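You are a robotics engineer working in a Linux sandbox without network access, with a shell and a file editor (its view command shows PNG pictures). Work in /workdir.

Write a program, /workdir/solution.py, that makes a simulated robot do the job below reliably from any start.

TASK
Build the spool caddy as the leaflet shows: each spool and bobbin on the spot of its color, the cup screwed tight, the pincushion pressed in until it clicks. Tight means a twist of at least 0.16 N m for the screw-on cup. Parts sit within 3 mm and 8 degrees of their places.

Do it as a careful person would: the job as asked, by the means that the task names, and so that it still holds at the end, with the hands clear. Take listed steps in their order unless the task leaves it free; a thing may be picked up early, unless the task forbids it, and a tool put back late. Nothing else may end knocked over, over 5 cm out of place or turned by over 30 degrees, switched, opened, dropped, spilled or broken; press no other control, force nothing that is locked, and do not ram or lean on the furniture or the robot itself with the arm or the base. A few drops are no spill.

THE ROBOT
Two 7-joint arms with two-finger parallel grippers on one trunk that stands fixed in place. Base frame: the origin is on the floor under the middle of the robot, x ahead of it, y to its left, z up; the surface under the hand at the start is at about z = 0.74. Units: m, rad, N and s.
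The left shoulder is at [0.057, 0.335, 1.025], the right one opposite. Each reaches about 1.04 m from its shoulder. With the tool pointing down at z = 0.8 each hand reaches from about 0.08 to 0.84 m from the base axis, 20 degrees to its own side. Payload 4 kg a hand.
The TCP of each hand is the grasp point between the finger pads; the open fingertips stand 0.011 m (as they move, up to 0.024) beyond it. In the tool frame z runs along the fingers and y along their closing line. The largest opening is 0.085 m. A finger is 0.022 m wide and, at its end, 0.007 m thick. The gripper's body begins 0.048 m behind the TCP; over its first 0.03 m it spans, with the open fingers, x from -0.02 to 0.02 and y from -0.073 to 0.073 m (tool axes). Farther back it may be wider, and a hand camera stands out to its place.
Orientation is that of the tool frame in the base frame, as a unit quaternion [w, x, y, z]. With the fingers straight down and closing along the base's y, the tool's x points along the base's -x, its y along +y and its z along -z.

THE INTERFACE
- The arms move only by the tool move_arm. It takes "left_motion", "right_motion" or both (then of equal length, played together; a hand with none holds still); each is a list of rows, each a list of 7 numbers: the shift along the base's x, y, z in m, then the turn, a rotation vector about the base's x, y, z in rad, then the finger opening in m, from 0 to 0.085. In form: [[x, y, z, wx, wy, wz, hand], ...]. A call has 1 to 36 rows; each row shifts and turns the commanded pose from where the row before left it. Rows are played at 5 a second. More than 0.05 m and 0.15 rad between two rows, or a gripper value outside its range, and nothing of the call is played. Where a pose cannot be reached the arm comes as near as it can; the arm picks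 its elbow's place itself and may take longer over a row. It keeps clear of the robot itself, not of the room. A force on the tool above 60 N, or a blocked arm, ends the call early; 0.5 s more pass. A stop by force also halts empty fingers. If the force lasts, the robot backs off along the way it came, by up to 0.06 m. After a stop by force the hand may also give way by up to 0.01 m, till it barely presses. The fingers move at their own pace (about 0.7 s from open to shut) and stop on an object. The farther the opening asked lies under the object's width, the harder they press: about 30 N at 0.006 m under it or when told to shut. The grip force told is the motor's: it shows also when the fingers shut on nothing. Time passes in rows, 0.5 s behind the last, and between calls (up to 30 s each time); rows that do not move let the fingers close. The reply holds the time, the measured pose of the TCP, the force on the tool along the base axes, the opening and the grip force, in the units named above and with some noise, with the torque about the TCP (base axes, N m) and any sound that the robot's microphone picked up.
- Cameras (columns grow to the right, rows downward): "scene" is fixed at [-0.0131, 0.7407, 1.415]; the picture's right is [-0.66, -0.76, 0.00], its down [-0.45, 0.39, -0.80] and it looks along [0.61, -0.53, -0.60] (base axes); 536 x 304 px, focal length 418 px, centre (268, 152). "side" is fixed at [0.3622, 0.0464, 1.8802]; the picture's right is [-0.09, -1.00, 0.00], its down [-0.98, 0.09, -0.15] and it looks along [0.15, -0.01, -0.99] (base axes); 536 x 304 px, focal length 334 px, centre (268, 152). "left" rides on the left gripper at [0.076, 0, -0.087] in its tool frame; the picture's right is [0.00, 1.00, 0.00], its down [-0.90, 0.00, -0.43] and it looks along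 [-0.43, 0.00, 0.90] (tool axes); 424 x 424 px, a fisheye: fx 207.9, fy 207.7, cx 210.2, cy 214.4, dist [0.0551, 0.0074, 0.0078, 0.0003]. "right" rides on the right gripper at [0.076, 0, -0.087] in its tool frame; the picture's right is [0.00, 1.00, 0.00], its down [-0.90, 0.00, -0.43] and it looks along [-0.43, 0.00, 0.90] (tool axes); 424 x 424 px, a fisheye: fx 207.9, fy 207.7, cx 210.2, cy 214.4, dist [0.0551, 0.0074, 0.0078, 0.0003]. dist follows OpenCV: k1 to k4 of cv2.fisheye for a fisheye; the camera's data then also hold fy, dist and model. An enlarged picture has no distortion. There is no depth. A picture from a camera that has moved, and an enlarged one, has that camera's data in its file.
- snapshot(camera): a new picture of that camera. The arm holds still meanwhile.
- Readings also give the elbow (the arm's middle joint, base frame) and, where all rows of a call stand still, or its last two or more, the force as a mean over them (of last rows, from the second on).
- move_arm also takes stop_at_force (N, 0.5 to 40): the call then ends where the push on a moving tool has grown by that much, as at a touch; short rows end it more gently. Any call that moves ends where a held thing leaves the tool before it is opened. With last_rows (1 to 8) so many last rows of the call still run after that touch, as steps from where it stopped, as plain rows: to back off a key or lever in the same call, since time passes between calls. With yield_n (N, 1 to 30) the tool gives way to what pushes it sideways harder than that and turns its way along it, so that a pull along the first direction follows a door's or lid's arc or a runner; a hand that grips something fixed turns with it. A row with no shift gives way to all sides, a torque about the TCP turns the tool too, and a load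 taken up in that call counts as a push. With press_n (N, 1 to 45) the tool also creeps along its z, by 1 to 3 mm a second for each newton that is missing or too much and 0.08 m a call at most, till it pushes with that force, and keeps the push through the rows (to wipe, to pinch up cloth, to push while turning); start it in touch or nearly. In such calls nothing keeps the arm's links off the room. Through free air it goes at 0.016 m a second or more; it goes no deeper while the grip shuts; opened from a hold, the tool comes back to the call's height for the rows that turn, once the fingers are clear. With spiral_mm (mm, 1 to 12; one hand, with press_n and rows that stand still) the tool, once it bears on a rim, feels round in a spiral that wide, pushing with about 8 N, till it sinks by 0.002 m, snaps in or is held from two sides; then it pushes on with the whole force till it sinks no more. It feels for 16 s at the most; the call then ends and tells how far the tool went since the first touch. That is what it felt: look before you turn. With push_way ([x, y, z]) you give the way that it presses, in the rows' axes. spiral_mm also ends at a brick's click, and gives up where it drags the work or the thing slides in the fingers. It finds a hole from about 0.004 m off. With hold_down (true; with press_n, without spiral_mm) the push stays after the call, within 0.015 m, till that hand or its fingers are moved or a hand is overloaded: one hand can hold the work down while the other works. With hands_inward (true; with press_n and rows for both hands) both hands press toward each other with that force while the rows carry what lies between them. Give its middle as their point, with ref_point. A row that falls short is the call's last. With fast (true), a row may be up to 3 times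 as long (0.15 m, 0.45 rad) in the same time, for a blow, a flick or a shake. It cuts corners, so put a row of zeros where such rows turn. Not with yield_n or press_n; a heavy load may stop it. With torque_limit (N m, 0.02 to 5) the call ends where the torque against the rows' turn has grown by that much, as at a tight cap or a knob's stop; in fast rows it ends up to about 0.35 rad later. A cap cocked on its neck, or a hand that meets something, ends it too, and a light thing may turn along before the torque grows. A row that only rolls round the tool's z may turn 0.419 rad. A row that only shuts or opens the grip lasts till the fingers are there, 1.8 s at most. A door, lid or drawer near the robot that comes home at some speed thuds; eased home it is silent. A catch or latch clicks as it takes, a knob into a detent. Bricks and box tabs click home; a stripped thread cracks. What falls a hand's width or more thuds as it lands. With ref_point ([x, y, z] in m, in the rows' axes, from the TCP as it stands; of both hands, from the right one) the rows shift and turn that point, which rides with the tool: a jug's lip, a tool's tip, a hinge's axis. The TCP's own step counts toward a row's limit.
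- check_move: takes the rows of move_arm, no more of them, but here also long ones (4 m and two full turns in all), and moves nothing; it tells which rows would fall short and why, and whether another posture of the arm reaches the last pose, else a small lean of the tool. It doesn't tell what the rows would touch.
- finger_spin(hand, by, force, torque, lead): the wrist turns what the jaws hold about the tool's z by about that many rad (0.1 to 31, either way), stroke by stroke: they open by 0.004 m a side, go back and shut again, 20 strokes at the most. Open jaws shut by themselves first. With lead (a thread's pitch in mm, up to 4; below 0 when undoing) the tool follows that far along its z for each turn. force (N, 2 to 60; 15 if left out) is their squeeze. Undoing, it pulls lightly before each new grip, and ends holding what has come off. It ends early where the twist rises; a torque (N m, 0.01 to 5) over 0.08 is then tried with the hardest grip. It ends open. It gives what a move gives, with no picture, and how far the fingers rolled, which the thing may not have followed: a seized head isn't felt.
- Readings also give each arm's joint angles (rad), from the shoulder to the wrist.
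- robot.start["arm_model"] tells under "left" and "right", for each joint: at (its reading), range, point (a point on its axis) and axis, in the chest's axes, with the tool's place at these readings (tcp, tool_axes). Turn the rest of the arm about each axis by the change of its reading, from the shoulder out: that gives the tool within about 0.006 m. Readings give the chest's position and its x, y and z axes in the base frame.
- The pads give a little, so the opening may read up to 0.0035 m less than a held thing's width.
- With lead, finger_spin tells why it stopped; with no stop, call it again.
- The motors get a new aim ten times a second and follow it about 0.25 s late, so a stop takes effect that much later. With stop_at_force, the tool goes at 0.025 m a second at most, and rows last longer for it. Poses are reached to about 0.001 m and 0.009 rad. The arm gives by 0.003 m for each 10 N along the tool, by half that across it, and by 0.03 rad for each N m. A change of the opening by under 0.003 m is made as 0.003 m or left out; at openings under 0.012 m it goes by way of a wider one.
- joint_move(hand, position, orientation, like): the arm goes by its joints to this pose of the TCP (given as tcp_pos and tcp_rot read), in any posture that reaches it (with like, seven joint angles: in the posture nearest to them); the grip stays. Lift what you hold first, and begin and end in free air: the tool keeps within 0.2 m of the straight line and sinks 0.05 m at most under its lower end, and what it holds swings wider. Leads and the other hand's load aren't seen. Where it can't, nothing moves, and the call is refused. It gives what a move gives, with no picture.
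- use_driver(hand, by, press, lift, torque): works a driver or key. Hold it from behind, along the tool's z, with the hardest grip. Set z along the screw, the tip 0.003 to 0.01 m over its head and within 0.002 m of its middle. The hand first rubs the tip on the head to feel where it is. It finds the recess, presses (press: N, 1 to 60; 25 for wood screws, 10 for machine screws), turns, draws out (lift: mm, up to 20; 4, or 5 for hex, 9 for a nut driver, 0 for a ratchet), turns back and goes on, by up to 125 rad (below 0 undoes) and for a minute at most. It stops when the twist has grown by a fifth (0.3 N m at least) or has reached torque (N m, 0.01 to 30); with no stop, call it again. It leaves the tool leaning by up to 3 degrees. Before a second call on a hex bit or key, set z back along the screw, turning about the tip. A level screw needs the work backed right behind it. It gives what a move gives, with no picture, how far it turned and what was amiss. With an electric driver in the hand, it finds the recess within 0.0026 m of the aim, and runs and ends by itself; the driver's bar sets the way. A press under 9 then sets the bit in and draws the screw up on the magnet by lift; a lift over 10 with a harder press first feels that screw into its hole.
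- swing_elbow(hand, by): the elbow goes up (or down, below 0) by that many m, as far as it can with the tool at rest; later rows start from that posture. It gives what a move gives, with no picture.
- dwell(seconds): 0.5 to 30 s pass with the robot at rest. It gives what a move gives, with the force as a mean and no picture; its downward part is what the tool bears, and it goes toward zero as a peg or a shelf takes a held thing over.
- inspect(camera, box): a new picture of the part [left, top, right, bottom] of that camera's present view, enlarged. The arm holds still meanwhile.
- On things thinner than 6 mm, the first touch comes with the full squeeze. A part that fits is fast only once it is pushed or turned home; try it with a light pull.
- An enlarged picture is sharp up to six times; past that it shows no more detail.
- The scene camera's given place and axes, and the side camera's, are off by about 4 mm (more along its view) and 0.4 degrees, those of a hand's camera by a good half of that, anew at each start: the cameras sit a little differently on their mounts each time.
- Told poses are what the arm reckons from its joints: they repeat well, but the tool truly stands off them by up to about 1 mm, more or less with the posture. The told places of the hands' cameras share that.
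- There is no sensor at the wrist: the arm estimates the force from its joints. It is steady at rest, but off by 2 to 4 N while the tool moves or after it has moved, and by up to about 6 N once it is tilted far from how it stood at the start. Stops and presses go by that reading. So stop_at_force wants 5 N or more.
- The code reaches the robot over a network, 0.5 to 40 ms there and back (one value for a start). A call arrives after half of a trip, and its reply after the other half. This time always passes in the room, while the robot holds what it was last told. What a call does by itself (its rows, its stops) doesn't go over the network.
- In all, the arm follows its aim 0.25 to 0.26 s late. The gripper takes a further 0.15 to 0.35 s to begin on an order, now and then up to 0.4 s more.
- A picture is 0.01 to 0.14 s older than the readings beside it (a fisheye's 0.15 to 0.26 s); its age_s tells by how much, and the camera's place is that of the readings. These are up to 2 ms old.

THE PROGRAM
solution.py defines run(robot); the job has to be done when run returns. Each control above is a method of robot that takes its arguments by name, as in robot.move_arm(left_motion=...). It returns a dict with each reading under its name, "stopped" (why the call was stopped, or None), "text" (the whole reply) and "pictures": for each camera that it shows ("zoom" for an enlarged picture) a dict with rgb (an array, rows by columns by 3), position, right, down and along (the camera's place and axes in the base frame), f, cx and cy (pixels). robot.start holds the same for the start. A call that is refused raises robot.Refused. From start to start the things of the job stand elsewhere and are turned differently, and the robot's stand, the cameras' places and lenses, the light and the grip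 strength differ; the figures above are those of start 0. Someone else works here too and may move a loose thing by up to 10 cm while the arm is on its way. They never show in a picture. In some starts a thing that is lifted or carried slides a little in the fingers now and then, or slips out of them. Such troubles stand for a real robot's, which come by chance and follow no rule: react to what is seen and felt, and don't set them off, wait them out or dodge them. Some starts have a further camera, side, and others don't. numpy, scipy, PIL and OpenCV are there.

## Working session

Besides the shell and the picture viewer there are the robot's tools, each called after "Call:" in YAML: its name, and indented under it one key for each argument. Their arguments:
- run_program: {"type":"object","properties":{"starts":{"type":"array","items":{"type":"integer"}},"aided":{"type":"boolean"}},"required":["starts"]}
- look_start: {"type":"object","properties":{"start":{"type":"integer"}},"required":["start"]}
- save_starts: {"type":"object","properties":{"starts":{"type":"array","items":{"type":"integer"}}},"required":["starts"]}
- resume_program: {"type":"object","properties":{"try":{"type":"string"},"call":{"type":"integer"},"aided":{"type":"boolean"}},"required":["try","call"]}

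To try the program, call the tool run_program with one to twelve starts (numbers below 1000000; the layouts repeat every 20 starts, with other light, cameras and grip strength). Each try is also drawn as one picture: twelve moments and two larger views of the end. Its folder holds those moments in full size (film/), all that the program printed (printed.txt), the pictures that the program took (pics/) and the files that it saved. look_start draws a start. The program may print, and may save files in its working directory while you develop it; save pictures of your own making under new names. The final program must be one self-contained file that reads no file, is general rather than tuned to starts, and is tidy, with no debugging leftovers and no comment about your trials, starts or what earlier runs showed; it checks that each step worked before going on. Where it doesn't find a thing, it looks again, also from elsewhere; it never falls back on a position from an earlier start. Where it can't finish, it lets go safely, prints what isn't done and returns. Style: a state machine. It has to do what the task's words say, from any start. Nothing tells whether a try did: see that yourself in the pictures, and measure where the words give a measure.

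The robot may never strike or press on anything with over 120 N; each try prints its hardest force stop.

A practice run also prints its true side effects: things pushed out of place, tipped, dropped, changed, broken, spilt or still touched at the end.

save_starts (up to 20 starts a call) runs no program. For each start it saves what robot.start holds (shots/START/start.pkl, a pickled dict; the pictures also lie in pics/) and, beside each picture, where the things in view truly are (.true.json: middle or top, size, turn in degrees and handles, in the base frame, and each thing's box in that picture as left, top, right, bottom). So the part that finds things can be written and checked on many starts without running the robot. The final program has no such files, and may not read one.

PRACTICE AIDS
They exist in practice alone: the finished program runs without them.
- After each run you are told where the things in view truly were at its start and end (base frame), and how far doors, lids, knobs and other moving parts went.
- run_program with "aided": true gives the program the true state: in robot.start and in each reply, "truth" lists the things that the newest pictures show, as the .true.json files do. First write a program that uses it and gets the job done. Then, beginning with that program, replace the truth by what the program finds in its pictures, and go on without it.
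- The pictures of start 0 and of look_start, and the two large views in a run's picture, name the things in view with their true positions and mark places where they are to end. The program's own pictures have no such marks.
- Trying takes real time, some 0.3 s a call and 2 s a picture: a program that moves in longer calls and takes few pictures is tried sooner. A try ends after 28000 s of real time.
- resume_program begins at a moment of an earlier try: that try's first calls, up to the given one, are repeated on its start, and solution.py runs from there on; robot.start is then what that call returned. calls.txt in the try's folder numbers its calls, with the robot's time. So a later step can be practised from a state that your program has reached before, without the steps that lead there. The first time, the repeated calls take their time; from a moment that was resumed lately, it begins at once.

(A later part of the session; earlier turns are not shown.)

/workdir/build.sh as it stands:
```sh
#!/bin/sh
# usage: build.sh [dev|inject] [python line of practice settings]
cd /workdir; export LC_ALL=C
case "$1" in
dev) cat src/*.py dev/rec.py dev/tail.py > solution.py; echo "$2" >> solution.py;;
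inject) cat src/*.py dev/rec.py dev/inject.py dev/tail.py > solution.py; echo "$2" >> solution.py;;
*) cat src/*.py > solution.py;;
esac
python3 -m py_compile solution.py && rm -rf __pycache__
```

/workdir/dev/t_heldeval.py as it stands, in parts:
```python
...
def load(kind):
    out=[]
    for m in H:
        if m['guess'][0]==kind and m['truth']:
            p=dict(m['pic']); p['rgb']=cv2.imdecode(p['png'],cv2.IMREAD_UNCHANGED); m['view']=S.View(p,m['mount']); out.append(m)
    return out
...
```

View /workdir/tmp/a.png

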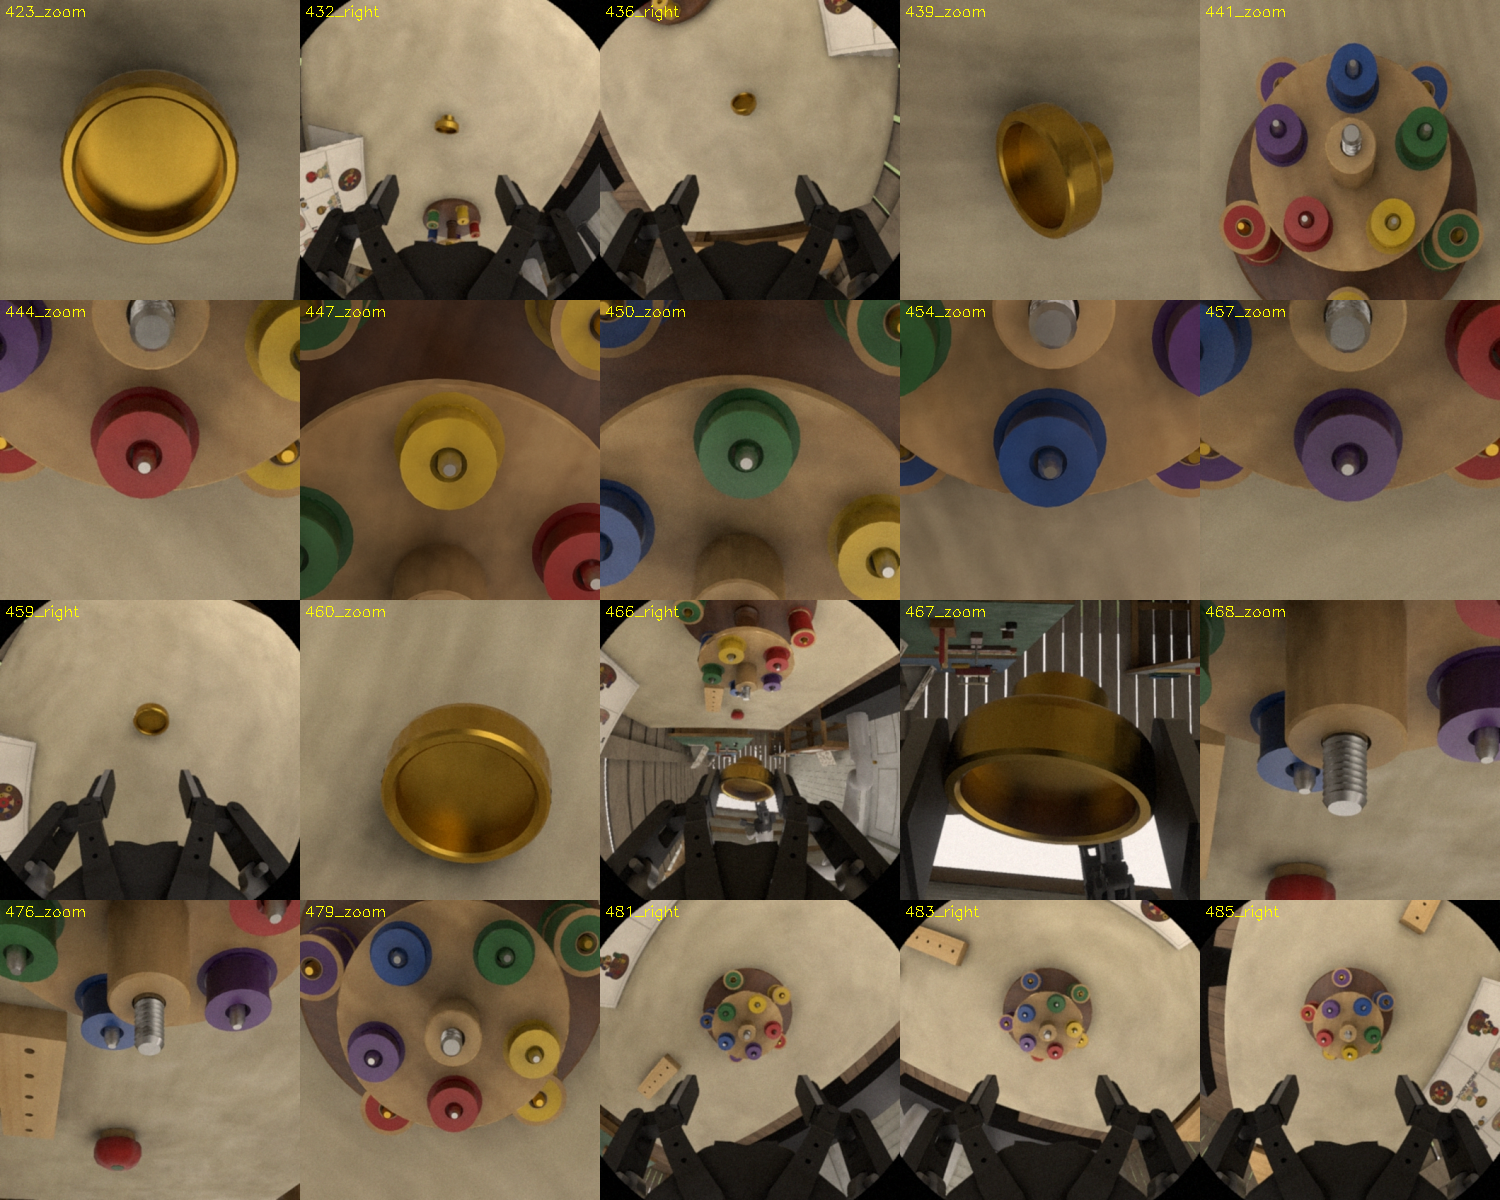

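```bash
cd /workdir && for a in 460_zoom 466_right 467_zoom 468_zoom 476_zoom; do python3 -c "
import json;d=json.load(open('runs/031_start1008/pics/$a.json'));print('$a',{k:d[k] for k in d if k in('position','right','down','along','f')})"; done; cat dev/tail.py; cat src/a_parts.py
```

```text
460_zoom {'position': [0.68, -0.2218, 0.9618], 'right': [-0.9703, -0.2419, 0.002], 'down': [-0.2416, 0.9689, -0.0545], 'along': [0.0113, -0.0534, -0.9986], 'f': 964.7}
466_right {'position': [0.6153, -0.1233, 0.9509], 'right': [-0.9886, -0.151, 0.0006], 'down': [-0.0123, 0.0842, 0.9964], 'along': [-0.1504, 0.985, -0.085], 'f': 207.9}
467_zoom {'position': [0.6153, -0.1233, 0.9509], 'right': [-0.9886, -0.151, 0.0005], 'down': [-0.0123, 0.0843, 0.9964], 'along': [-0.1504, 0.985, -0.0851], 'f': 760.8}
468_zoom {'position': [0.6154, -0.1234, 0.9512], 'right': [-0.9885, -0.1511, 0.0001], 'down': [-0.0129, 0.0848, 0.9963], 'along': [-0.1505, 0.9849, -0.0857], 'f': 1063.0}
476_zoom {'position': [0.616, -0.1229, 0.9661], 'right': [-0.9886, -0.1501, 0.003], 'down': [-0.0102, 0.0868, 0.9962], 'along': [-0.1498, 0.9848, -0.0874], 'f': 722.5}
_run=run
def run(robot):
    rec=Rec(robot); job=Job(rec); MEAS=[]; g=globals(); _print=print; sc=job.scene
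    d=lambda t:(t.kind.name,t.colour,t.foot.copy(),t.yaw,t.axis.copy(),t.sunk,t.spooled)
    def logged(name):
        f=g[name]
        def measure(view,thing,*a):
            m=f(view,thing,*a); t=m.thing
            MEAS.append(dict(call=len(rec.log)-1,state=job.state,hand=job.hand.name,mount=job.hand.mount.copy(),guess=d(thing),found=d(t),quality=m.quality,fn=name,args=a))
            if job.state!='seek' or m.quality>0.5: say(f"    M {thing} q={m.quality:.2f} d={np.round((t.foot-thing.foot)*1000,1).tolist()} at={np.round(t.foot,4).tolist()} ax={np.round(t.axis,3).tolist()} dyaw={wrap(t.yaw-thing.yaw):.3f}")
            return m
        g[name]=measure
    logged('measure_standing'); logged('measure_held')
    _search=g['search']
    def search(thing,*a,**k):
        r=_search(thing,*a,**k)
        if job.state=='seek': say(f"    S {thing} {r[0]:.2f} {np.round(r[1],3).tolist()}")
        return r
    g['search']=search
    g['print']=lambda *a:(_print(*a),say('!!',*a)); MAPS=[]
    def traced(name,f):
        def call():
            job.state=name; h=job.hand
            say(f"== {name} {job.sought if name=='seek' else job.part} {h.name}"+(f" load z={h.holding().foot[2]:.4f} tilt={upright_tilt(h.load):.2f}" if h.load else ''))
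            MAPS.append((len(rec.log)-1,name,[None if t.foot is None else d(t)+(t.fitted,t.held,t.lost) for t in sc.things]))
            r=f()
            if name=='calibrate': say('   mounts',[np.round(x.mount*1000,1).tolist() for x in job.hands],sc.base.foot,sc.base.yaw)
            if name=='survey': say('   map',[(str(t),np.round(t.foot[:2],3).tolist()) for t in sc.on_table()])
            if name=='choose' and r in (State.APPROACH,State.NUDGE): say('   plan',job.part,job.hand.name,np.round(job.plan.pick,3).tolist(),'lean %.2f'%job.part.lean,'endwise'*job.part.endwise,'' if job.plan.push is None else job.plan.push.round(3))
            if name=='seek' and not job.sought.lost: say('   FOUND',job.sought,np.round(job.sought.point(job.sought.kind.middle*UP),3).tolist(),np.round(job.sought.axis,2).tolist(),job.sought.fitted)
            return r
        return call
    for s in State:
        n=s.name.lower()
        if n!='done': setattr(job,n,traced(n,getattr(job,n)))
    _let_go=job.let_go
    def let_go():
        if job.state=='insert': say(f"    R {job.part} dz={np.round((job.hand.holding().foot-sc.seat(job.part).foot)*1000,1).tolist()}")
        _let_go()
    job.let_go=let_go
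    if 'inject' in g: inject(job,rec)
    try: job.run()
    except Exception: say(traceback.format_exc()); raise
    finally:
        rec.save(); pickle.dump(MEAS,open('meas.pkl','wb')); pickle.dump(dict(maps=MAPS,tints={h.name:t for h,t in job.tints.items()},mounts={h.name:h.mount for h in job.hands}),open('maps.pkl','wb'))
# ---------------------------------------------------------------- the kit, as the leaflet shows it

COLOURS = ("red", "yellow", "green", "blue", "purple")
SPOT_ANGLES = np.arange(5) * 2 * np.pi / 5
DECK_TURN = np.pi / 5


@dataclass(frozen=True)
class Kind:
    """A turned part. All measures are in mm, with heights counted from its foot."""

    name: str
    radius: float
    height: float
    grip_width: float = 0
    tips_at: float = 0      # height of the fingertips in a grip
    entry: float = 0        # how far above its seat it meets what takes it
    proud: float = 0        # how far above its seat it rests when it is only put on
    bulk: tuple = ()        # (radius, from, to) of the cylinder that shows its colour
    profile: tuple = ()     # (radius, height) along its outline
    rims: tuple = ()        # (radius, height) of the circles that show as edges
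    rests: tuple = (0,)     # the leans, in rad, at which it may come to rest

    @property
    def middle(self):
        """The height of its bulk's middle, in m."""
        return np.mean(self.bulk[1:] or 0) * MM

    def depth(self, leans):
        """How far the lowest point lies under the foot at these leans, in m."""
        return np.max([radius * np.sin(leans) - height * np.cos(leans)
                       for radius, height in self.profile or [(0, 0)]], axis=0) * MM


def two_ended(name, radius, height, *measures, profile, rims):
    """A kind whose ends are alike, from the outline and the rims of its lower half."""
    def whole(half):
        return half + tuple((r, height - h) for r, h in half[::-1])

    return Kind(name, radius, height, *measures, whole(profile), whole(rims), (0, np.pi / 2))


BASE = Kind("base", 90, 22)
HOLE = Kind("hole", 17.7, 0, rims=((17.7, 0), (4, 0)))
ROD = Kind("rod", 4, 149, profile=((4, 137), (4, 148), (3, 149)), rims=((4, 148), (3, 149)))
PIN = two_ended("pin", 3, 64, 6, 46, 14, 0, (3, 0, 64), profile=((1.8, 0), (3, 2)), rims=((1.8, 0), (3, 2)))
SPOOL = two_ended("spool", 15.5, 44, 30.6, 22, 50, 0, (14.4, 3, 42), profile=((15.45, 0), (15.45, 3), (14.5, 3.1)),
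                  rims=((12.65, 0), (15.45, 0), (15.45, 3)))
COLUMN = two_ended("column", 17, 85, 34, 69, 127, 0, (14.5, 0, 85),
                   profile=((16.85, 0), (17, 6), (13, 9), (15, 12.5), (10.7, 18), (12.3, 30), (13, 42)),
                   rims=((5.75, 0), (16.85, 0), (17, 6)))
BOBBIN = two_ended("bobbin", 10.25, 11.7, 20.5, 2.5, 17, 0, (10.25, 0, 11.7), profile=((10.22, 0), (9.7, 1.2)),
                   rims=((3.95, 0), (10.22, 0)))
DECK = Kind("deck", 49, 30, 22.4, 16, 42, 0, profile=((48.8, 0), (48.8, 6), (11.1, 6.1), (11.1, 30)),
            rims=((11.1, 30), (48.8, 6)), rests=(0, 0.2, 0.4))
CUP = Kind("cup", 24.3, 28.7, 48.6, 13, 12, 7.6, (24, 14, 28.7),
           profile=((12.3, 0), (12.3, 3), (8, 4), (8, 11), (24.3, 15.5), (24.35, 27.3), (23.5, 28.7)),
           rims=((4.5, 0), (12.3, 0), (24.3, 15.5), (24.35, 27.3), (23.5, 28.7), (21.25, 28.7)),
           rests=(0, 0.7, np.pi / 2, np.pi))
CUSHION = Kind("pincushion", 26.5, 38, 52, 13, 9, 1.5, (23, 12, 30),
               profile=((18.7, 0), (20.3, 1.5), (20.3, 9.5), (24, 11.5), (26, 17), (26, 22), (23.7, 29), (17, 34.3),
                        (7.57, 36.7)),
               rims=((18.7, 0), (20.3, 1.5), (20.3, 9.5), (7.57, 36.7)), rests=(0, 1.2, 1.5, 1.85, np.pi))
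RACK = Kind("rack", 93, 20)
LEAFLET = Kind("leaflet", 212, 260)
TWO_ENDED = (PIN, SPOOL, COLUMN, BOBBIN)

BASE_RING, BASE_SPOT = 69 * MM, HOLE.radius * MM
DECK_RING, DECK_SPOT, DECK_PLATE = 34.85 * MM, 12.45 * MM, 6 * MM
SPOOL_LABEL, RACK_PITCH, THREAD_PITCH = 12.65 * MM, 36 * MM, 1.25 * MM
LEAFLET_SLOPE = np.array([0.148, 0.0, 0.261])


@dataclass(eq=False)
class Thing:
    kind: Kind
    colour: str = ""
    foot: np.ndarray = None
    yaw: float = 0.0
    axis: np.ndarray = field(default_factory=UP.copy)
    sunk: float = 0.0       # how deep its foot is hidden in what takes it
    endwise: bool = False   # it is taken by its two ends
    spooled: tuple = ()     # the colours of the spots that carry a spool
    fitted: bool = False    # it is on the caddy
    held: bool = False
    lost: bool = False      # it has to be looked for, and the foot is where it was last known

    def __str__(self):
        return f"{self.colour} {self.kind.name}" if self.kind in (SPOOL, BOBBIN) else self.kind.name

    @property
    def lean(self):
        return math.acos(np.clip(self.axis[2], -1, 1))

    @property
    def upright(self):
        return self.lean < 0.5

    @property
    def plumb(self):
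        """Whether it is alike from all sides: it stands on its foot or on its head."""
        return abs(self.axis[2]) > 0.98

    @property
    def bottom(self):
        return self.foot[2] - self.kind.depth(self.lean)

    @property
    def middle(self):
        return self.point(self.kind.middle * UP)

    @property
    def width(self):
        """What the fingers close on, in m."""
        return (self.kind.height if self.endwise else self.kind.grip_width) * MM

    def as_guess(self):
        """The one row (x, y, lean, yaw) that tells how it lies."""
        if self.kind.bulk and not self.upright:
            return np.array([[*self.middle[:2], self.lean, heading_of(self.axis)]])
        return np.array([[*self.middle[:2], 0, self.yaw]])

    def discs(self):
        """(middle, radius) of the five coloured discs that show on a base or a deck, in its own frame."""
        return [(middle + SPOOL.height * MM * UP, SPOOL_LABEL) if colour in self.spooled else (middle, radius)
                for colour, (middle, radius) in zip(COLOURS, spots(self.kind))]

    def frame(self):
        return axis_frame(self.axis) @ turn(self.yaw * UP)

    def point(self, own):
        return self.foot + own @ self.frame().T

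    def moved(self, shift, spin, pivot):
        """A copy that is turned about the pivot and then shifted."""
        frame = spin @ self.frame()
        flat = axis_frame(frame[:, 2]).T @ frame
        return replace(self, foot=pivot + spin @ (self.foot - pivot) + shift, axis=frame[:, 2],
                       yaw=heading_of(flat[:, 0]))

    def take_place_of(self, other):
        self.foot, self.axis, self.yaw = other.foot, other.axis, other.yaw
        self.sunk, self.endwise = other.sunk, other.endwise


def spots(kind):
    """(middle, radius) of the five coloured spots in the base's or the deck's own frame."""
    spread, height, spot = ((BASE_RING, BASE.height * MM, BASE_SPOT) if kind is BASE
                            else (DECK_RING, DECK_PLATE, DECK_SPOT))
    return [(spread * level(angle) + height * UP, spot) for angle in SPOT_ANGLES]


def axis_frame(axis):
    """The shortest turn that takes the upright to this axis."""
    pivot = np.cross(UP, axis)
    return turn(unit(pivot + [1e-9, 0, 0]) * math.atan2(np.linalg.norm(pivot), axis[2]))


def stances(kind, guesses, floor):
    """Feet and axes for rows (x, y, lean, yaw) that tell where the middle of a thing is and how it lies."""
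    leans = guesses[:, 2:3]
    axes = level(guesses[:, 3]) * np.sin(leans) + UP * np.cos(leans)
    return np.column_stack([guesses[:, :2] - axes[:, :2] * kind.middle,
                            floor(guesses[:, :2]) + kind.depth(leans[:, 0])]), axes


def supposed(thing, guess, floor):
    """A copy of the thing that lies as the guess (x, y, lean, yaw) has it. A pin stands only in a hole."""
    feet, axes = stances(thing.kind, np.array([guess], float), floor)
    sunk = PIN.entry * MM if thing.kind is PIN and guess[2] == 0 else 0.0
    return replace(thing, foot=feet[0] - sunk * UP, axis=axes[0], yaw=guess[3], sunk=sunk, endwise=False)


def bare_table(places):
    return np.full(len(places), TABLE)


def placed(points, feet, yaws):
    """Points of a thing's own frame, for each of its supposed places."""
    yaws = np.asarray(yaws)[..., None]
    return (feet[..., None, :] + points[:, :1] * level(yaws) + points[:, 1:2] * level(yaws + np.pi / 2)
            + points[:, 2:] * UP)


def ring(radius, height, count, centre=0.0):
    return centre + radius * level(np.arange(count) * 2 * np.pi / count) + height * UP
```

```bash
cd /workdir && cat src/e_plan.py
```

```text
# ---------------------------------------------------------------- keeping clear and choosing grips

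TILTS = (0.0, 0.12, 0.25, 0.4, 0.55, 0.7, 0.85, -0.2, -0.4)
STEEP_TILTS = np.arange(-0.6, 1.25, 0.1)
HEADINGS = np.linspace(-2.55, 2.55, 35)
TRAVEL_GAP, WORK_GAP, LIFT, MAY_BE_MOVED = 20 * MM, 1.5 * MM, 70 * MM, 0.1
DETOUR = 6              # the cost of putting a part down and taking it again
HANDY = (0.55, 0)       # the place on the table that both hands reach best
NOTHING = np.array([9, 9, 0, 0])


def posts(thing):
    """The thing as upright posts (x, y, radius, top) that stand on the table."""
    kind = thing.kind
    if kind is LEAFLET:
        spread = grid(np.linspace(0.1, 1, 7), np.linspace(-0.198, 0.198, 17))
        own = np.column_stack([spread[:, :1] * LEAFLET_SLOPE + spread[:, 1:] * [0, 1, 0] + 0.025 * UP,
                               np.full(len(spread), 0.02)])
    elif kind is RACK:
        own = np.array([(x, 0, RACK.height * MM, 0.028) for x in np.linspace(-0.07, 0.07, 7)])
    elif kind is BASE:
        own = np.array([(0, 0, k.height * MM, k.radius * MM) for k in (BASE, ROD)])
    elif kind is DECK:
        own = np.array([(0, 0, DECK_PLATE, DECK.radius * MM), (0, 0, DECK.height * MM, DECK.grip_width / 2 * MM)]
                       + [(*(middle + BOBBIN.entry * MM * UP), 2.5 * MM) for middle, _ in spots(DECK)])
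    else:
        aslant = math.sin(thing.lean)
        inset, count = aslant * kind.radius / 2, 2 + int(aslant * kind.height / kind.radius)
        own = np.array([(0, 0, height, kind.radius) for height in np.linspace(inset, kind.height - inset, count)]) * MM
    at = thing.point(own[:, :3])
    return np.column_stack([at[:, :2], own[:, 3], at[:, 2] + own[:, 3] * math.hypot(*thing.axis[:2])])


def load_balls(thing):
    """A held thing as balls, from its place in the tool frame."""
    kind = thing.kind
    size = min(kind.radius, kind.height / 2) * MM
    rims = [ring(kind.radius * MM - size, height, 1 if size == kind.radius * MM else 10)
            for height in np.linspace(size / 2, kind.height * MM - size, 3)]
    centres = thing.point(np.concatenate(rims))
    return np.column_stack([centres, np.full(len(centres), size)])


def ball_gaps(poses, balls, obstacles):
    """Level and upright distances from each ball's centre to each obstacle, for each pose."""
    centres = poses[..., None, :3] + balls[:, :3] @ frames(poses).swapaxes(-1, -2)
    apart = np.linalg.norm(centres[..., None, :2] - obstacles[:, :2], axis=-1) - obstacles[:, 2]
    return np.maximum(apart, 0), centres[..., None, 2] - obstacles[:, 3]


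def clearance(poses, balls, obstacles):
    apart, above = ball_gaps(poses, balls, obstacles)
    return (np.hypot(apart, np.maximum(above, 0)) - balls[:, 3:]).min((-1, -2))


def clear_height(poses, balls, obstacles, gap=TRAVEL_GAP):
    """The lowest height of the TCP at which each pose keeps this gap to everything."""
    apart, above = ball_gaps(poses, balls, np.vstack([obstacles, [0, 0, 9, TABLE]]))
    room = (balls[:, 3:] + gap) ** 2 - apart ** 2
    return poses[..., 2] + np.where(room > 0, np.sqrt(np.abs(room)) - above, -1).max((-1, -2))


def at_height(poses, height):
    raised = np.array(poses, float)
    raised[..., 2] = height
    return raised


def grip_spot(thing):
    """Where the lowest corners of the fingertips go for a grip."""
    kind = thing.kind
    if thing.upright:
        over_bobbins = 4 * (kind is DECK and thing.fitted)
        return thing.point((kind.tips_at + over_bobbins) * MM * UP)
    spot = thing.point(kind.tips_at * MM * UP) if kind is PIN and not thing.endwise else thing.middle
    return at_height(spot, max(spot[2] - 10 * MM, thing.bottom + 0.7 * MM))


def grip_poses(thing, headings, tilt):
    """The hand on a part. A tilted hand takes it with the low corners of its pads."""
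    poses = np.zeros(np.shape(headings) + (5,))
    poses[..., 3], poses[..., 4] = headings, tilt
    axes, corner = frames(poses), np.clip(16 * tilt, -7, 7) * MM
    poses[..., :3] = (grip_spot(thing) + (11 * MM - abs(corner)) * abs(math.sin(tilt)) * UP + corner * axes[..., 0]
                      - fingertip(thing.width) * axes[..., 2])
    return poses


def upright_tilt(load):
    """The tilt of the hand at which its load is upright."""
    return math.atan2(load.axis[0], -load.axis[2])


def put_poses(load, foot, headings):
    """The poses in which the load stands upright on this place."""
    poses = np.zeros(np.shape(headings) + (5,))
    poses[..., 3], poses[..., 4] = headings, upright_tilt(load)
    poses[..., :3] = foot - frames(poses) @ load.foot
    return poses


def in_tool_frame(thing, position, axes):
    return thing.moved(-position, axes.T, position)


def open_to(part):
    """The opening with which the fingers go round a part."""
    return part.width + 10 * MM


def above(poses, balls, obstacles):
    """The poses, raised until the hand is free to travel."""
    return at_height(poses, np.maximum(clear_height(poses, balls, obstacles), poses[..., 2] + LIFT))


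def pose_costs(hand, poses, thing, obstacles, opening=None):
    """How awkward each pose on a part is, with the way down to it; infinite where it won't do."""
    costs = np.full(len(poses), np.inf)
    usable = hand.ease(poses) > 0
    poses, balls = poses[usable], hand_balls(open_to(thing) if opening is None else opening)
    if not len(poses):
        return costs
    near = np.vstack([obstacles[np.linalg.norm(obstacles[:, :2] - thing.foot[:2], axis=1) < 0.4], NOTHING])
    gap = clearance(poses, balls, np.vstack([near[near[:, 3] > thing.bottom + 2 * MM], NOTHING]))
    gap[clear_height(poses, balls, near, 0.5 * MM) > poses[:, 2]] = 0
    top = np.maximum(above(poses, balls, near)[:, 2], poses[:, 2] + thing.kind.entry * MM + TRAVEL_GAP)
    ease = np.minimum(hand.ease(poses), hand.ease(at_height(poses, top)))
    costs[usable] = np.where((ease > 0) & (gap > WORK_GAP),
                             ramp(ease, 0.7, 0) ** 2 + 3 * ramp(gap, 18 * MM, 0) ** 2 + 1.2 * np.abs(poses[:, 4])
                             + 0.03 * np.abs(poses[:, 3] - hand.bearing(thing.foot)), np.inf)
    return costs


def crossing(hand, goal, obstacles):
    """The lowest way over everything to a pose; the hand straightens up for it where it has to."""
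    start, balls = hand.pose, hand.balls()
    upright = np.array([1, 1, 1, 1, 0])
    for corners in ([start, goal], [start, start * upright, goal * upright, goal]):
        line = straight = through(corners, 0.015, 0.14)
        for _ in range(2):
            needed = clear_height(line, balls, obstacles)
            if (line[:, 2] < needed).any():
                line = at_height(straight, np.maximum(straight[:, 2], needed.max()))
            line = hand.within_reach(line)
        if hand.ease(line).min() > -0.1:
            break
    return line


def viewpoint(hand, pose, thing, obstacles):
    """A place near the pose from which the camera sees the thing at a slant, past the fingers and their load."""
    backs, asides, turns = grid(np.arange(0, 0.15, 0.015), np.arange(-2, 3) * 0.045, [-0.6, 0, 0.6]).T
    poses, balls = pose + np.outer(turns, [0, 0, 0, 1, 0]), hand.balls()
    poses[:, :3] += asides[:, None] * level(poses[:, 3] + np.pi / 2) - backs[:, None] * level(poses[:, 3])
    poses[:, 2] = np.maximum(above(poses, balls, obstacles)[:, 2], above(pose, balls, obstacles)[2])
    costs = 2.2 * backs + 12 * np.abs(asides) + 1.5 * np.abs(turns) + 20 * np.maximum(-hand.ease(poses), 0)
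    balls = balls[balls[:, 2] > -0.045]
    points, to_balls = hull_points(thing), balls[:, :3] - hand.CAMERA_AT
    for i, axes in enumerate(frames(poses)):
        sights = unit((points - poses[i, :3]) @ axes - hand.CAMERA_AT)
        beside = np.linalg.norm(np.cross(sights[:, None], to_balls), axis=-1) - balls[:, 3]
        slant = np.linalg.norm((axes @ unit(sights.mean(0)))[:2])
        hidden = np.maximum(ramp(beside.min(1), 6 * MM, 0), ramp(sights @ hand.lens_axes[:, 2], 0.72, 0.6))
        costs[i] += 3 * hidden.mean() + ramp(slant, 0.28, 0.1)
    return poses[np.argmin(costs)]


def plan_look(hand, place, distance, side, obstacles):
    """The cost and the pose of a look at a place, from about this far off and with about this heading."""
    poses = grid([0], [0], [0], hand.bearing(place) + HEADINGS[::2], np.arange(-0.2, 0.9, 0.2))
    poses[:, :3] = place - frames(poses) @ [0.02, 0, distance]
    rise = np.maximum(clear_height(poses, hand.balls(), obstacles) - poses[:, 2], 0)
    poses[:, 2] += rise
    slants = np.linalg.norm(unit(poses[:, :3] + frames(poses) @ hand.CAMERA_AT - place)[:, :2], axis=1)
    costs = (np.abs(poses[:, 3] - hand.bearing(place) - side) / 2 + np.abs(poses[:, 4]) + 10 * rise
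             + 30 * np.maximum(0.2 - hand.ease(poses), 0) + 1.5 * ramp(slants, 0.3, 0.1) * (distance < 0.15))
    return costs.min(), hand.within_reach(poses[np.argmin(costs)])


@dataclass
class Plan:
    cost: float
    hand: Hand
    stance: Thing       # the part, with that end as its foot which is to go down
    pick: np.ndarray
    goal: Thing
    push: np.ndarray = None     # the way that the shut fingers go from there, if the part is only nudged


def ways_to_grip(hand, thing):
    """Runs of poses that all hold the thing alike, each with the thing as it is taken."""
    bearing, thing = hand.bearing(thing.foot), replace(thing, endwise=False)
    if thing.plumb:
        return [(thing, grip_poses(thing, bearing + HEADINGS, tilt))
                for tilt in (TILTS if thing.upright else STEEP_TILTS)]
    takes = [(thing, thing.axis)]
    if thing.kind in TWO_ENDED:
        takes.append((replace(thing, foot=thing.point(thing.kind.height * MM * UP), axis=-thing.axis), thing.axis))
    if thing.kind in (PIN, SPOOL, BOBBIN):
        takes.append((replace(thing, endwise=True), np.cross(thing.axis, UP)))
    return [(taken, grip_poses(taken, [bearing + wrap(heading_of(side * way) - bearing)], tilt))
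            for taken, way in takes for side in (1, -1) for tilt in STEEP_TILTS]


def plan_transfer(hands, thing, goals, obstacles):
    """The least awkward grip that takes the thing to one of the goals, or else to a free place; or None."""
    options = []
    for hand in hands:
        for stance, picks in ways_to_grip(hand, thing):
            costs = pose_costs(hand, picks, stance, obstacles)
            if not np.isfinite(costs).any():
                continue
            load = in_tool_frame(stance, picks[0, :3], frames(picks[0]))
            tilt = upright_tilt(load)
            left_over = 2 if stance.endwise else abs(tilt - np.clip(tilt, -0.45, 1.1)) * (thing.kind is not PIN)
            options.append(Plan(costs.min() + DETOUR + 5 * left_over, hand, stance, picks[np.argmin(costs)], goals[0]))
            for goal in [] if stance.endwise else goals:
                puts = put_poses(load, goal.foot, hand.bearing(goal.foot) + HEADINGS)
                total = (costs[:, None] + pose_costs(hand, puts, goal, obstacles)
                         + turning_costs(thing, goal, puts[:, 3] - picks[:, 3:4])).min(1)
                options.append(Plan(total.min(), hand, stance, picks[np.argmin(total)], goal))
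    return min(options, key=lambda plan: plan.cost, default=None)


def room_round(thing, obstacles):
    own, others = posts(thing), obstacles[obstacles[:, 3] > thing.bottom + 2 * MM]
    return (np.linalg.norm(own[:, None, :2] - others[:, :2], axis=-1) - own[:, 2:3] - others[:, 2]).min(initial=1)


def pushing_poses(hand, thing, way):
    """Poses that have the shut fingertips just behind the thing, and just over what it lies on."""
    bearing, aside = hand.bearing(thing.foot), np.cross(way, UP)
    headings = bearing + wrap(heading_of(way) + np.arange(4) * np.pi / 2 - bearing)
    poses = np.vstack([grid([x], [y], [0], headings, np.arange(-0.25, 1, 0.25))
                       for x, y, _ in thing.middle + np.outer([0, -6 * MM, 6 * MM], aside)])
    poses[:, :3] -= fingertip(0) * frames(poses)[..., 2]
    poses[:, 2] = clear_height(poses, hand_balls(0), [[0, 0, 9, thing.bottom]], MM)
    for _ in range(30):
        poses[clearance(poses, hand_balls(0), posts(thing)) < 2 * MM, :3] -= 3 * MM * way
    return poses


def plan_nudge(hands, thing, goals, obstacles):
    """The push with shut fingertips after which the thing is best gripped, or else nearer to the robot; or None."""
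    options, least_room = [], min(room_round(thing, obstacles), 0) - 3 * MM
    for angle in [] if thing.fitted else np.arange(16) * np.pi / 8:
        way, costs = level(heading_of(thing.axis) + angle), dict.fromkeys(hands, 0)
        starts = {hand: pushing_poses(hand, thing, way) for hand in hands}
        for length in np.arange(9) / 100:
            pushed = replace(thing, foot=thing.foot + length * way)
            for hand in hands:
                poses = starts[hand] + [*(length * way), 0, 0]
                costs[hand] = np.maximum(costs[hand], pose_costs(hand, poses, thing, obstacles, opening=0))
            hand = min(hands, key=lambda hand: costs[hand].min())
            if room_round(pushed, obstacles) < least_room or not np.isfinite(costs[hand].min()):
                break
            if length in (0.02, 0.04, 0.08):
                sequel = plan_transfer(hands, pushed, goals[:1], obstacles)
                cost = sequel.cost if sequel else 30 + 300 * np.linalg.norm(pushed.foot[:2] - HANDY)
                cost += costs[hand].min() + 3 * abs(math.sin(2 * angle)) * (not thing.plumb)
                options.append(Plan(cost, hand, thing, starts[hand][np.argmin(costs[hand])], goals[0],
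                                    (length + 4 * MM) * way))
    return min(options, key=lambda plan: plan.cost, default=None)


def turning_costs(thing, goal, turns):
    return 0.03 * np.abs(turns) + 0.8 * np.abs(wrap(thing.yaw + turns - goal.yaw)) * (thing.kind is DECK)


def plan_put(hand, goal, obstacles):
    """The least awkward pose in which the held part stands on the goal's place, or None."""
    puts = put_poses(hand.load, goal.foot, hand.bearing(goal.foot) + np.linspace(*HEADINGS[[0, -1]], 171))
    costs = pose_costs(hand, puts, goal, obstacles) + turning_costs(hand.holding(), goal, puts[:, 3] - hand.pose[3])
    return puts[np.argmin(costs)] if np.isfinite(costs.min()) and not hand.load.endwise else None


def plan_set_down(hand, places, obstacles):
    """A pose that has the held part on one of the places, as nearly upright as can be. A pin is laid flat."""
    load, options = hand.load, []
    wanted = upright_tilt(load)
    if load.endwise:
        wanted = 0.0
    elif load.kind is PIN:
        wanted -= math.copysign(np.pi / 2, wanted + 0.4)
    for place in places:
        for tilt in np.clip(wanted, *STEEP_TILTS[[0, -1]]) * np.array([1, 0.85, 0.7, 0.5, 0.2]):
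            poses = grid([0], [0], [0], hand.bearing(place) + HEADINGS, [tilt])
            poses[:, :3] = place - frames(poses) @ load.middle
            sample = load.moved(poses[0, :3], frames(poses[0]), np.zeros(3))
            poses[:, 2] = np.maximum(poses[:, 2] + TABLE - sample.bottom,
                                     clear_height(poses, hand_balls(open_to(load)), [NOTHING], MM))
            costs = pose_costs(hand, poses, replace(load, foot=place, axis=UP), obstacles) + 5 * abs(tilt - wanted)
            options.append((costs.min(), poses[np.argmin(costs)]))
    cost, pose = min(options, key=lambda option: option[0])
    if not np.isfinite(cost):
        raise Trouble("there is no room to put it down")
    return pose


def plan_strokes(hands, part, obstacles):
    """The hand and the longest run of its poses round a part on the rod, by rising heading."""
    runs = []
    for hand in hands:
        for tilt in TILTS:
            poses = grip_poses(part, hand.bearing(part.foot) + HEADINGS, tilt)
            costs = pose_costs(hand, poses, part, obstacles)
            edges = np.flatnonzero(np.diff(np.concatenate([[0], costs < 1.9 + 1.2 * abs(tilt), [0]])))
            runs += [(min(last - first, 24) - 8 * costs[first:last].min(), hand, poses[first:last])
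                     for first, last in edges.reshape(-1, 2) if last - first > 3]
    if not runs:
        raise Trouble(f"there is no room to turn the {part}")
    return max(runs, key=lambda run: run[0])[1:]
```

```bash
cd /workdir && ./build.sh dev && cat src/c_measure.py
```

```text
# ---------------------------------------------------------------- measuring things by their edges

SEEN, FAIRLY_SEEN, WELL_SEEN = 0.3, 0.45, 0.55      # shares of a thing's edges that are found


def contours(thing, eye):
    """Points on the edges that this eye sees of the thing, and their directions, in its own frame."""
    kind = thing.kind
    eye = (eye - thing.foot) @ thing.frame()
    circles = [(height * MM * UP, radius * MM) for radius, height in kind.rims]
    points, ways = [], []
    for middle, radius in circles + (thing.discs() if kind in (BASE, DECK) else []):
        around = np.linspace(0, 2 * np.pi, int(np.clip(7 * radius / MM, 18, 40)), endpoint=False)
        points.append(middle + radius * level(around))
        ways.append(level(around + np.pi / 2))
    if not kind.profile:
        return np.concatenate(points), np.concatenate(ways)
    radii, heights = np.array(kind.profile).T * MM
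    stations = np.arange(heights[0] + MM, heights[-1], max(np.ptp(heights) / 24, 1.5 * MM))[:, None]
    widths, wider = (np.interp(stations + rise, heights, radii) for rise in (0, 1e-5))
    slopes = (wider - widths) / 1e-5
    cosines = (widths + slopes * (eye[2] - stations)) / (math.hypot(*eye[:2]) + 1e-9)
    grazed = (np.abs(cosines[:, 0]) < 0.9) & (kind is not CUSHION or not thing.upright)     # its lobes are uneven
    for side in (-1, 1):
        out = level(heading_of(eye) + side * np.arccos(cosines[grazed, 0]))
        points.append(widths[grazed] * out + stations[grazed] * UP)
        ways.append(unit(slopes[grazed] * out + UP))
    points, ways = np.concatenate(points), np.concatenate(ways)
    sights = points[:, None] + unit(eye - points)[:, None] * np.arange(1, 100, 1.5)[:, None] * MM
    solid = np.interp(sights[..., 2], heights, radii, left=0, right=0) - 0.2 * MM
    seen = (np.hypot(sights[..., 0], sights[..., 1]) > solid).all(1) & (points[:, 2] >= thing.sunk)
    return points[seen], ways[seen]


def sample(image, pixels):
    pixels = pixels.astype(np.float32)
    return cv2.remap(image, pixels[..., 0], pixels[..., 1], cv2.INTER_LINEAR, borderMode=cv2.BORDER_REPLICATE)


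def shades(view, blur):
    return cv2.GaussianBlur(np.sqrt(view.rgb / np.float32(view.rgb.mean())), (0, 0), blur)


def edge_tensor(view, blur):
    image = shades(view, blur)
    gx, gy = (cv2.Sobel(image, cv2.CV_32F, *order) * blur / 8 for order in ((1, 0), (0, 1)))
    return np.stack([dot(gx, gx), dot(gx, gy), dot(gy, gy)], -1)


def edge_support(tensor, pixels, normals):
    """For each set of pixels: how much edge runs through them across their normals."""
    tensor, (nx, ny) = sample(tensor, pixels), normals.T
    across = dot(tensor, np.stack([nx * nx, 2 * nx * ny, ny * ny], -1))
    along = tensor[..., 0] + tensor[..., 2] - across
    return ((across - along) / (across + along + 0.03 ** 2)).mean(-1)


def nearest_edges(image, pixels, normals, reach):
    """How far along each normal the strongest edge lies, and how steep it is."""
    steps = np.arange(-reach - 1.5, reach + 1.6, 0.5)
    lines = pixels[:, None] + steps[:, None] * normals[:, None]
    aside = normals[:, None, ::-1] * [1, -1]
    shade = sum(sample(image, lines + k * aside) for k in (-2, 0, 2)) / 3
    slope = np.linalg.norm(shade[:, 4:] - shade[:, :-4], axis=-1) / 2
    before, here, after = slope[:, :-2], slope[:, 1:-1], slope[:, 2:]
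    peaks = here * (here >= before) * (here > after) * (1 - 0.4 * np.abs(steps[3:-3]) / reach)
    best = np.arange(len(pixels)), peaks.argmax(1)
    bend = np.minimum(before[best] - 2 * here[best] + after[best], -1e-9)
    offsets = steps[3:-3][best[1]] + np.clip(0.25 * (before[best] - after[best]) / bend, -0.5, 0.5)
    return offsets, peaks[best]


@dataclass
class Measurement:
    thing: Thing
    quality: float      # share of the expected edges that are there, less a little for being far off
    view: View
    points: np.ndarray  # the edges that were found: in the thing's frame, in the picture, and their normals
    pixels: np.ndarray
    normals: np.ndarray


def best_of(measurements):
    return max(measurements, key=lambda measurement: measurement.quality)


class Fit:
    """Lays a thing's edges on those of an enlarged picture.

    Each freedom is a shift and a turn about the pivot by which the thing is likely to be off.
    It is searched through to 2.5 times that size.
    """

    def __init__(self, view, thing, freedoms, pivot):
        self.view, self.thing, self.freedoms, self.pivot = view, thing, np.array(freedoms), pivot
        self.image, self.tensors = shades(view, 1.0), {}

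    def moved(self, amounts):
        motion = amounts @ self.freedoms
        return self.thing.moved(motion[:3], turn(motion[3:]), self.pivot)

    def outline(self, amounts):
        """The edge points that are in the picture, their pixels, their normals and how the freedoms move them."""
        view, guess = self.view, self.moved(amounts)
        points, ways = contours(guess, view.place)
        pixels = view.project(guess.point(points))
        normals = unit(view.project(guess.point(points + 1e-4 * ways)) - pixels)[:, ::-1] * [1, -1]
        slopes = np.array([view.project(self.moved(amounts + 0.1 * step).point(points)) - pixels
                           for step in np.eye(len(amounts))]) * 10
        inside = ((pixels > 3) & (pixels < view.rgb.shape[0] - 4)).all(1)
        if inside.sum() < 20:
            raise Trouble(f"the {self.thing} is out of the picture")
        return points[inside], pixels[inside], normals[inside], slopes[:, inside]

    def candidates(self, amounts, span, most, keep):
        """The best peaks of edge support in a grid of at most so many trials round these amounts."""
        _, pixels, normals, slopes = self.outline(amounts)
        sweeps, step = span * np.percentile(np.abs(dot(slopes, normals)), 80, axis=1), 2.0
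        while np.prod(2 * np.round(sweeps / step) + 1) > most:
            step *= 1.1
        counts = np.round(sweeps / step)
        cells = grid(*[np.arange(-count, count + 1) for count in counts])
        trials, blur = cells * span / np.maximum(counts, 1), round(min(0.6 * step, 5), 1)
        if blur not in self.tensors:
            self.tensors[blur] = edge_tensor(self.view, blur)
        support = edge_support(self.tensors[blur], pixels + np.tensordot(trials, slopes, 1), normals)
        support -= 0.004 * dot(trials, trials)
        for _ in range(keep):
            best = np.argmax(support)
            support[np.abs(cells - cells[best]).max(1) < 1.5] = -np.inf
            yield amounts + trials[best]

    def refined(self, amounts):
        """Least squares from these amounts on."""
        amounts = next(self.candidates(amounts, 0.3, 400, 1))
        for reach in (4, 3, 2):
            points, pixels, normals, slopes = self.outline(amounts)
            offsets, steepness = nearest_edges(self.image, pixels, normals, reach)
            pulls, change = dot(slopes, normals).T, np.zeros(len(amounts))
            for _ in range(6):
                misses = offsets - pulls @ change
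                weights = ramp(steepness, 0.004, 0.02) / (1 + (misses / 0.7) ** 2) / 1.5 ** 2
                change = np.linalg.solve(pulls.T @ (weights[:, None] * pulls) + np.eye(len(amounts)),
                                         pulls.T @ (weights * offsets) - amounts)
            amounts = amounts + change
        good = (np.abs(misses) < 1.5) & (steepness > 0.008)
        return Measurement(self.moved(amounts), good.mean() - 0.008 * amounts @ amounts, self.view, points[good],
                           (pixels + offsets[:, None] * normals)[good], normals[good])

    def best(self):
        unmoved = np.zeros(len(self.freedoms))
        starts = [unmoved, *self.candidates(unmoved, 2.5, 20000, 6)]
        return best_of(map(self.refined, starts))


def shift(way, size):
    return np.concatenate([size * MM * np.asarray(way, float), np.zeros(3)])


def spin(axis, size):
    return np.concatenate([np.zeros(3), size * np.asarray(axis, float)])


def measure_standing(view, thing, doubt, height_doubt, turn_doubt=0.04):
    """Measures a thing that stands or lies within about 2.5 times the doubts (mm, rad) of its place."""
    kind, pivot = thing.kind, thing.middle
    propped = kind is DECK and thing.lean > 0.05
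    freedoms = [shift(X, doubt), shift(Y, doubt), shift(UP, 2 * doubt if propped else height_doubt)]
    if kind in (BASE, DECK):
        freedoms += [spin(thing.axis, 0.015 * doubt)] + [spin(X, 0.06), spin(Y, 0.06)] * propped
    elif thing.sunk and kind is PIN:
        pivot = thing.foot + thing.sunk / 2 * UP
        freedoms += [spin(X, 0.04), spin(Y, 0.04)]
    elif kind is CUSHION and thing.plumb and not thing.upright:
        freedoms += [spin(X, 0.08), spin(Y, 0.08)]
    elif not thing.upright:
        freedoms.append(spin(UP, turn_doubt))
        if kind not in TWO_ENDED:
            freedoms.append(spin(level(heading_of(thing.axis) + np.pi / 2), 0.06))
    found = Fit(view, thing, freedoms, pivot).best()
    if kind is CUSHION and not thing.upright:
        found.quality -= 0.4 * felt_on_foot(view, found.thing)
    return found


def felt_on_foot(view, cushion):
    """How much of the pincushion's wooden foot shows red, as it does if it lies the other way round."""
    points = contours(cushion, view.place)[0]
    pixels = view.project(cushion.point(at_height(points, 4 * MM)))
    red = sample(chroma(view.rgb)[..., 0].astype(np.float32), pixels[None])[0] > 0.6
    return np.average(red, weights=(points[:, 2] < 2 * MM) + 1e-6)


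def measure_held(view, thing, pads, closing):
    """Measures a thing between the pads. It is taken to have slid far only if that fits much better."""
    pivot = thing.foot + thing.axis * dot(pads - thing.foot, thing.axis)

    def slid(along, across, turned):
        freedoms = [shift(thing.axis, along), shift(np.cross(closing, thing.axis), across), shift(closing, 0.7),
                    spin(UP if thing.kind is DECK else closing, turned)]
        return Fit(view, thing, freedoms, pivot).best()

    little = slid(1.5 if thing.kind is PIN else 3, 1, 0.035)    # a pin is seen nearly end on
    far = little if little.quality > WELL_SEEN else slid(10, 2.5, 0.09)
    return far if far.quality > little.quality + 0.15 else little


def camera_mount(measurements):
    """How a hand's camera sits, from measurements of the base with the hand turned differently.

    Returns the mount's shift and turn, and the base.
    """
    base = measurements[0].thing
    doubts = np.concatenate([[0.01, 0.01, 0.0003, 0.1], [0.003] * 3, [0.005] * 3,
                             np.tile([0.0003] * 3 + [0.0007] * 3, len(measurements))])

    def standing(x):
        return replace(base, foot=np.array([*base.foot[:2], TABLE]) + x[:3], yaw=base.yaw + x[3], axis=UP)

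    def misses(scaled):
        x = scaled * doubts
        return np.concatenate([scaled] + [
            dot(m.view.remount(x[4:10] + own).project(standing(x).point(m.points)) - m.pixels, m.normals) / 0.6
            for m, own in zip(measurements, x[10:].reshape(-1, 6))])

    x = least_squares(misses, np.zeros(len(doubts))).x * doubts
    return x[4:10], standing(x)
```

Call:
run_program:
  starts: [1007,1008]
  aided: true

```text
start 1007: the program ran to its end; ended at 123 s after 60 calls; force stops 0; side effects: none; picture: runs/032_start1007/film.png
truly, at the start (base frame, m): caddy base middle [0.713, 0.08, 0.815], turned -95.0 degrees; quilting spool middle [0.73, 0.493, 0.762], turned -33.0 degrees; plastic bobbin middle [0.596, -0.381, 0.746], turned 141.0 degrees; quilting spool middle [0.665, 0.498, 0.762], turned 152.0 degrees; plastic bobbin middle [0.909, -0.284, 0.746], turned -37.0 degrees; quilting spool middle [0.577, 0.0, 0.762], turned 124.0 degrees; plastic bobbin middle [0.598, -0.249, 0.746], turned -11.0 degrees; quilting spool middle [0.869, 0.437, 0.762], turned 147.0 degrees; plastic bobbin middle [0.473, -0.028, 0.746], turned 86.0 degrees; spool pin middle [0.668, 0.304, 0.778], turned -126.0 degrees; quilting spool middle [0.513, 0.459, 0.762], turned -19.0 degrees; plastic bobbin middle [0.54, -0.299, 0.746], turned -111.0 degrees; turned column middle [0.509, -0.185, 0.783], turned 9.0 degrees; bobbin deck middle [0.752, -0.109, 0.755], turned 11.0 degrees; screw-on cup middle [0.758, -0.313, 0.754], turned -128.0 degrees; caddy pincushion middle [0.767, 0.228, 0.759], turned 84.0 degrees
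truly, at the end (base frame, m): caddy base middle [0.713, 0.08, 0.815], turned -95.0 degrees; quilting spool middle [0.73, 0.493, 0.762], turned -33.0 degrees; plastic bobbin middle [0.596, -0.381, 0.746], turned 141.0 degrees; quilting spool middle [0.665, 0.498, 0.762], turned 152.0 degrees; plastic bobbin middle [0.909, -0.284, 0.746], turned -37.0 degrees; quilting spool middle [0.577, 0.0, 0.762], turned 124.0 degrees; plastic bobbin middle [0.598, -0.249, 0.746], turned -11.0 degrees; quilting spool middle [0.869, 0.437, 0.762], turned 147.0 degrees; plastic bobbin middle [0.473, -0.028, 0.746], turned 86.0 degrees; quilting spool middle [0.513, 0.459, 0.762], turned -19.0 degrees; plastic bobbin middle [0.54, -0.299, 0.746], turned -111.0 degrees; turned column middle [0.509, -0.185, 0.783], turned 9.0 degrees; bobbin deck middle [0.752, -0.109, 0.755], turned 11.0 degrees; screw-on cup middle [0.758, -0.313, 0.754], turned -128.0 degrees; caddy pincushion middle [0.767, 0.228, 0.759], turned 84.0 degrees; pin block middle [0.71, 0.362, 0.751], turned -126.0 degrees
calibrate (table): the left arm fell short of its pose
calibrate (table): the left arm fell short of its pose
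calibrate (table): the left arm fell short of its pose
Not done: pin, pin, pin, pin, pin, red spool, yellow spool, green spool, blue spool, purple spool, column, deck, red bobbin, yellow bobbin, green bobbin, blue bobbin, purple bobbin, cup, pincushion

start 1008: the program ran to its end; ended at 1100 s after 570 calls; force stops 0; side effects: none; picture: runs/032_start1008/film.png
truly, at the start (base frame, m): caddy base middle [0.597, 0.005, 0.815], turned -80.0 degrees; spool pin middle [0.665, 0.378, 0.778], turned -95.0 degrees; quilting spool middle [0.956, 0.377, 0.762], turned 128.0 degrees; plastic bobbin middle [0.646, -0.235, 0.746], turned 44.0 degrees; spool pin middle [0.662, 0.342, 0.778], turned -95.0 degrees; quilting spool middle [0.82, 0.32, 0.762], turned 165.0 degrees; plastic bobbin middle [0.536, -0.25, 0.746], turned -174.0 degrees; spool pin middle [0.659, 0.306, 0.778], turned -95.0 degrees; quilting spool middle [0.756, 0.101, 0.762], turned 32.0 degrees; plastic bobbin middle [0.769, -0.419, 0.746], turned 1.0 degrees; spool pin middle [0.656, 0.27, 0.778], turned -95.0 degrees; quilting spool middle [0.654, 0.177, 0.762], turned -120.0 degrees; plastic bobbin middle [0.62, -0.135, 0.746], turned -159.0 degrees; spool pin middle [0.653, 0.235, 0.778], turned -95.0 degrees; quilting spool middle [0.724, 0.364, 0.762], turned 95.0 degrees; plastic bobbin middle [0.604, -0.322, 0.746], turned -12.0 degrees
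truly, at the end (base frame, m): caddy base middle [0.598, 0.005, 0.815], turned -84.0 degrees; quilting spool middle [0.529, -0.003, 0.784], turned 147.0 degrees; plastic bobbin middle [0.573, -0.018, 0.859], turned 70.0 degrees; spool pin middle [0.583, -0.063, 0.78], turned -71.0 degrees; quilting spool middle [0.583, -0.063, 0.784], turned -169.0 degrees; plastic bobbin middle [0.612, -0.026, 0.859], turned 173.0 degrees; quilting spool middle [0.658, -0.029, 0.784], turned -14.0 degrees; plastic bobbin middle [0.632, 0.01, 0.859], turned -128.0 degrees; spool pin middle [0.57, 0.068, 0.78], turned -60.0 degrees; quilting spool middle [0.649, 0.051, 0.784], turned -111.0 degrees; plastic bobbin middle [0.605, 0.039, 0.859], turned 169.0 degrees; spool pin middle [0.529, -0.002, 0.78], turned -76.0 degrees; quilting spool middle [0.57, 0.068, 0.784], turned 89.0 degrees; plastic bobbin middle [0.568, 0.022, 0.859], turned -41.0 degrees; turned column middle [0.598, 0.005, 0.804], turned -151.0 degrees; bobbin deck middle [0.598, 0.005, 0.862], turned -83.0 degrees
insert (pin): it has left the fingers
aim (blue spool): the left arm stopped in row 8 (left hand): the held thing left the tool
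The purple spool is no longer where it was.
aim (green bobbin): the right arm stopped in row 15 (right hand): the held thing left the tool
grip (cup): the right arm stopped in row 6 (right hand): the held thing left the tool
The caddy is built.
```

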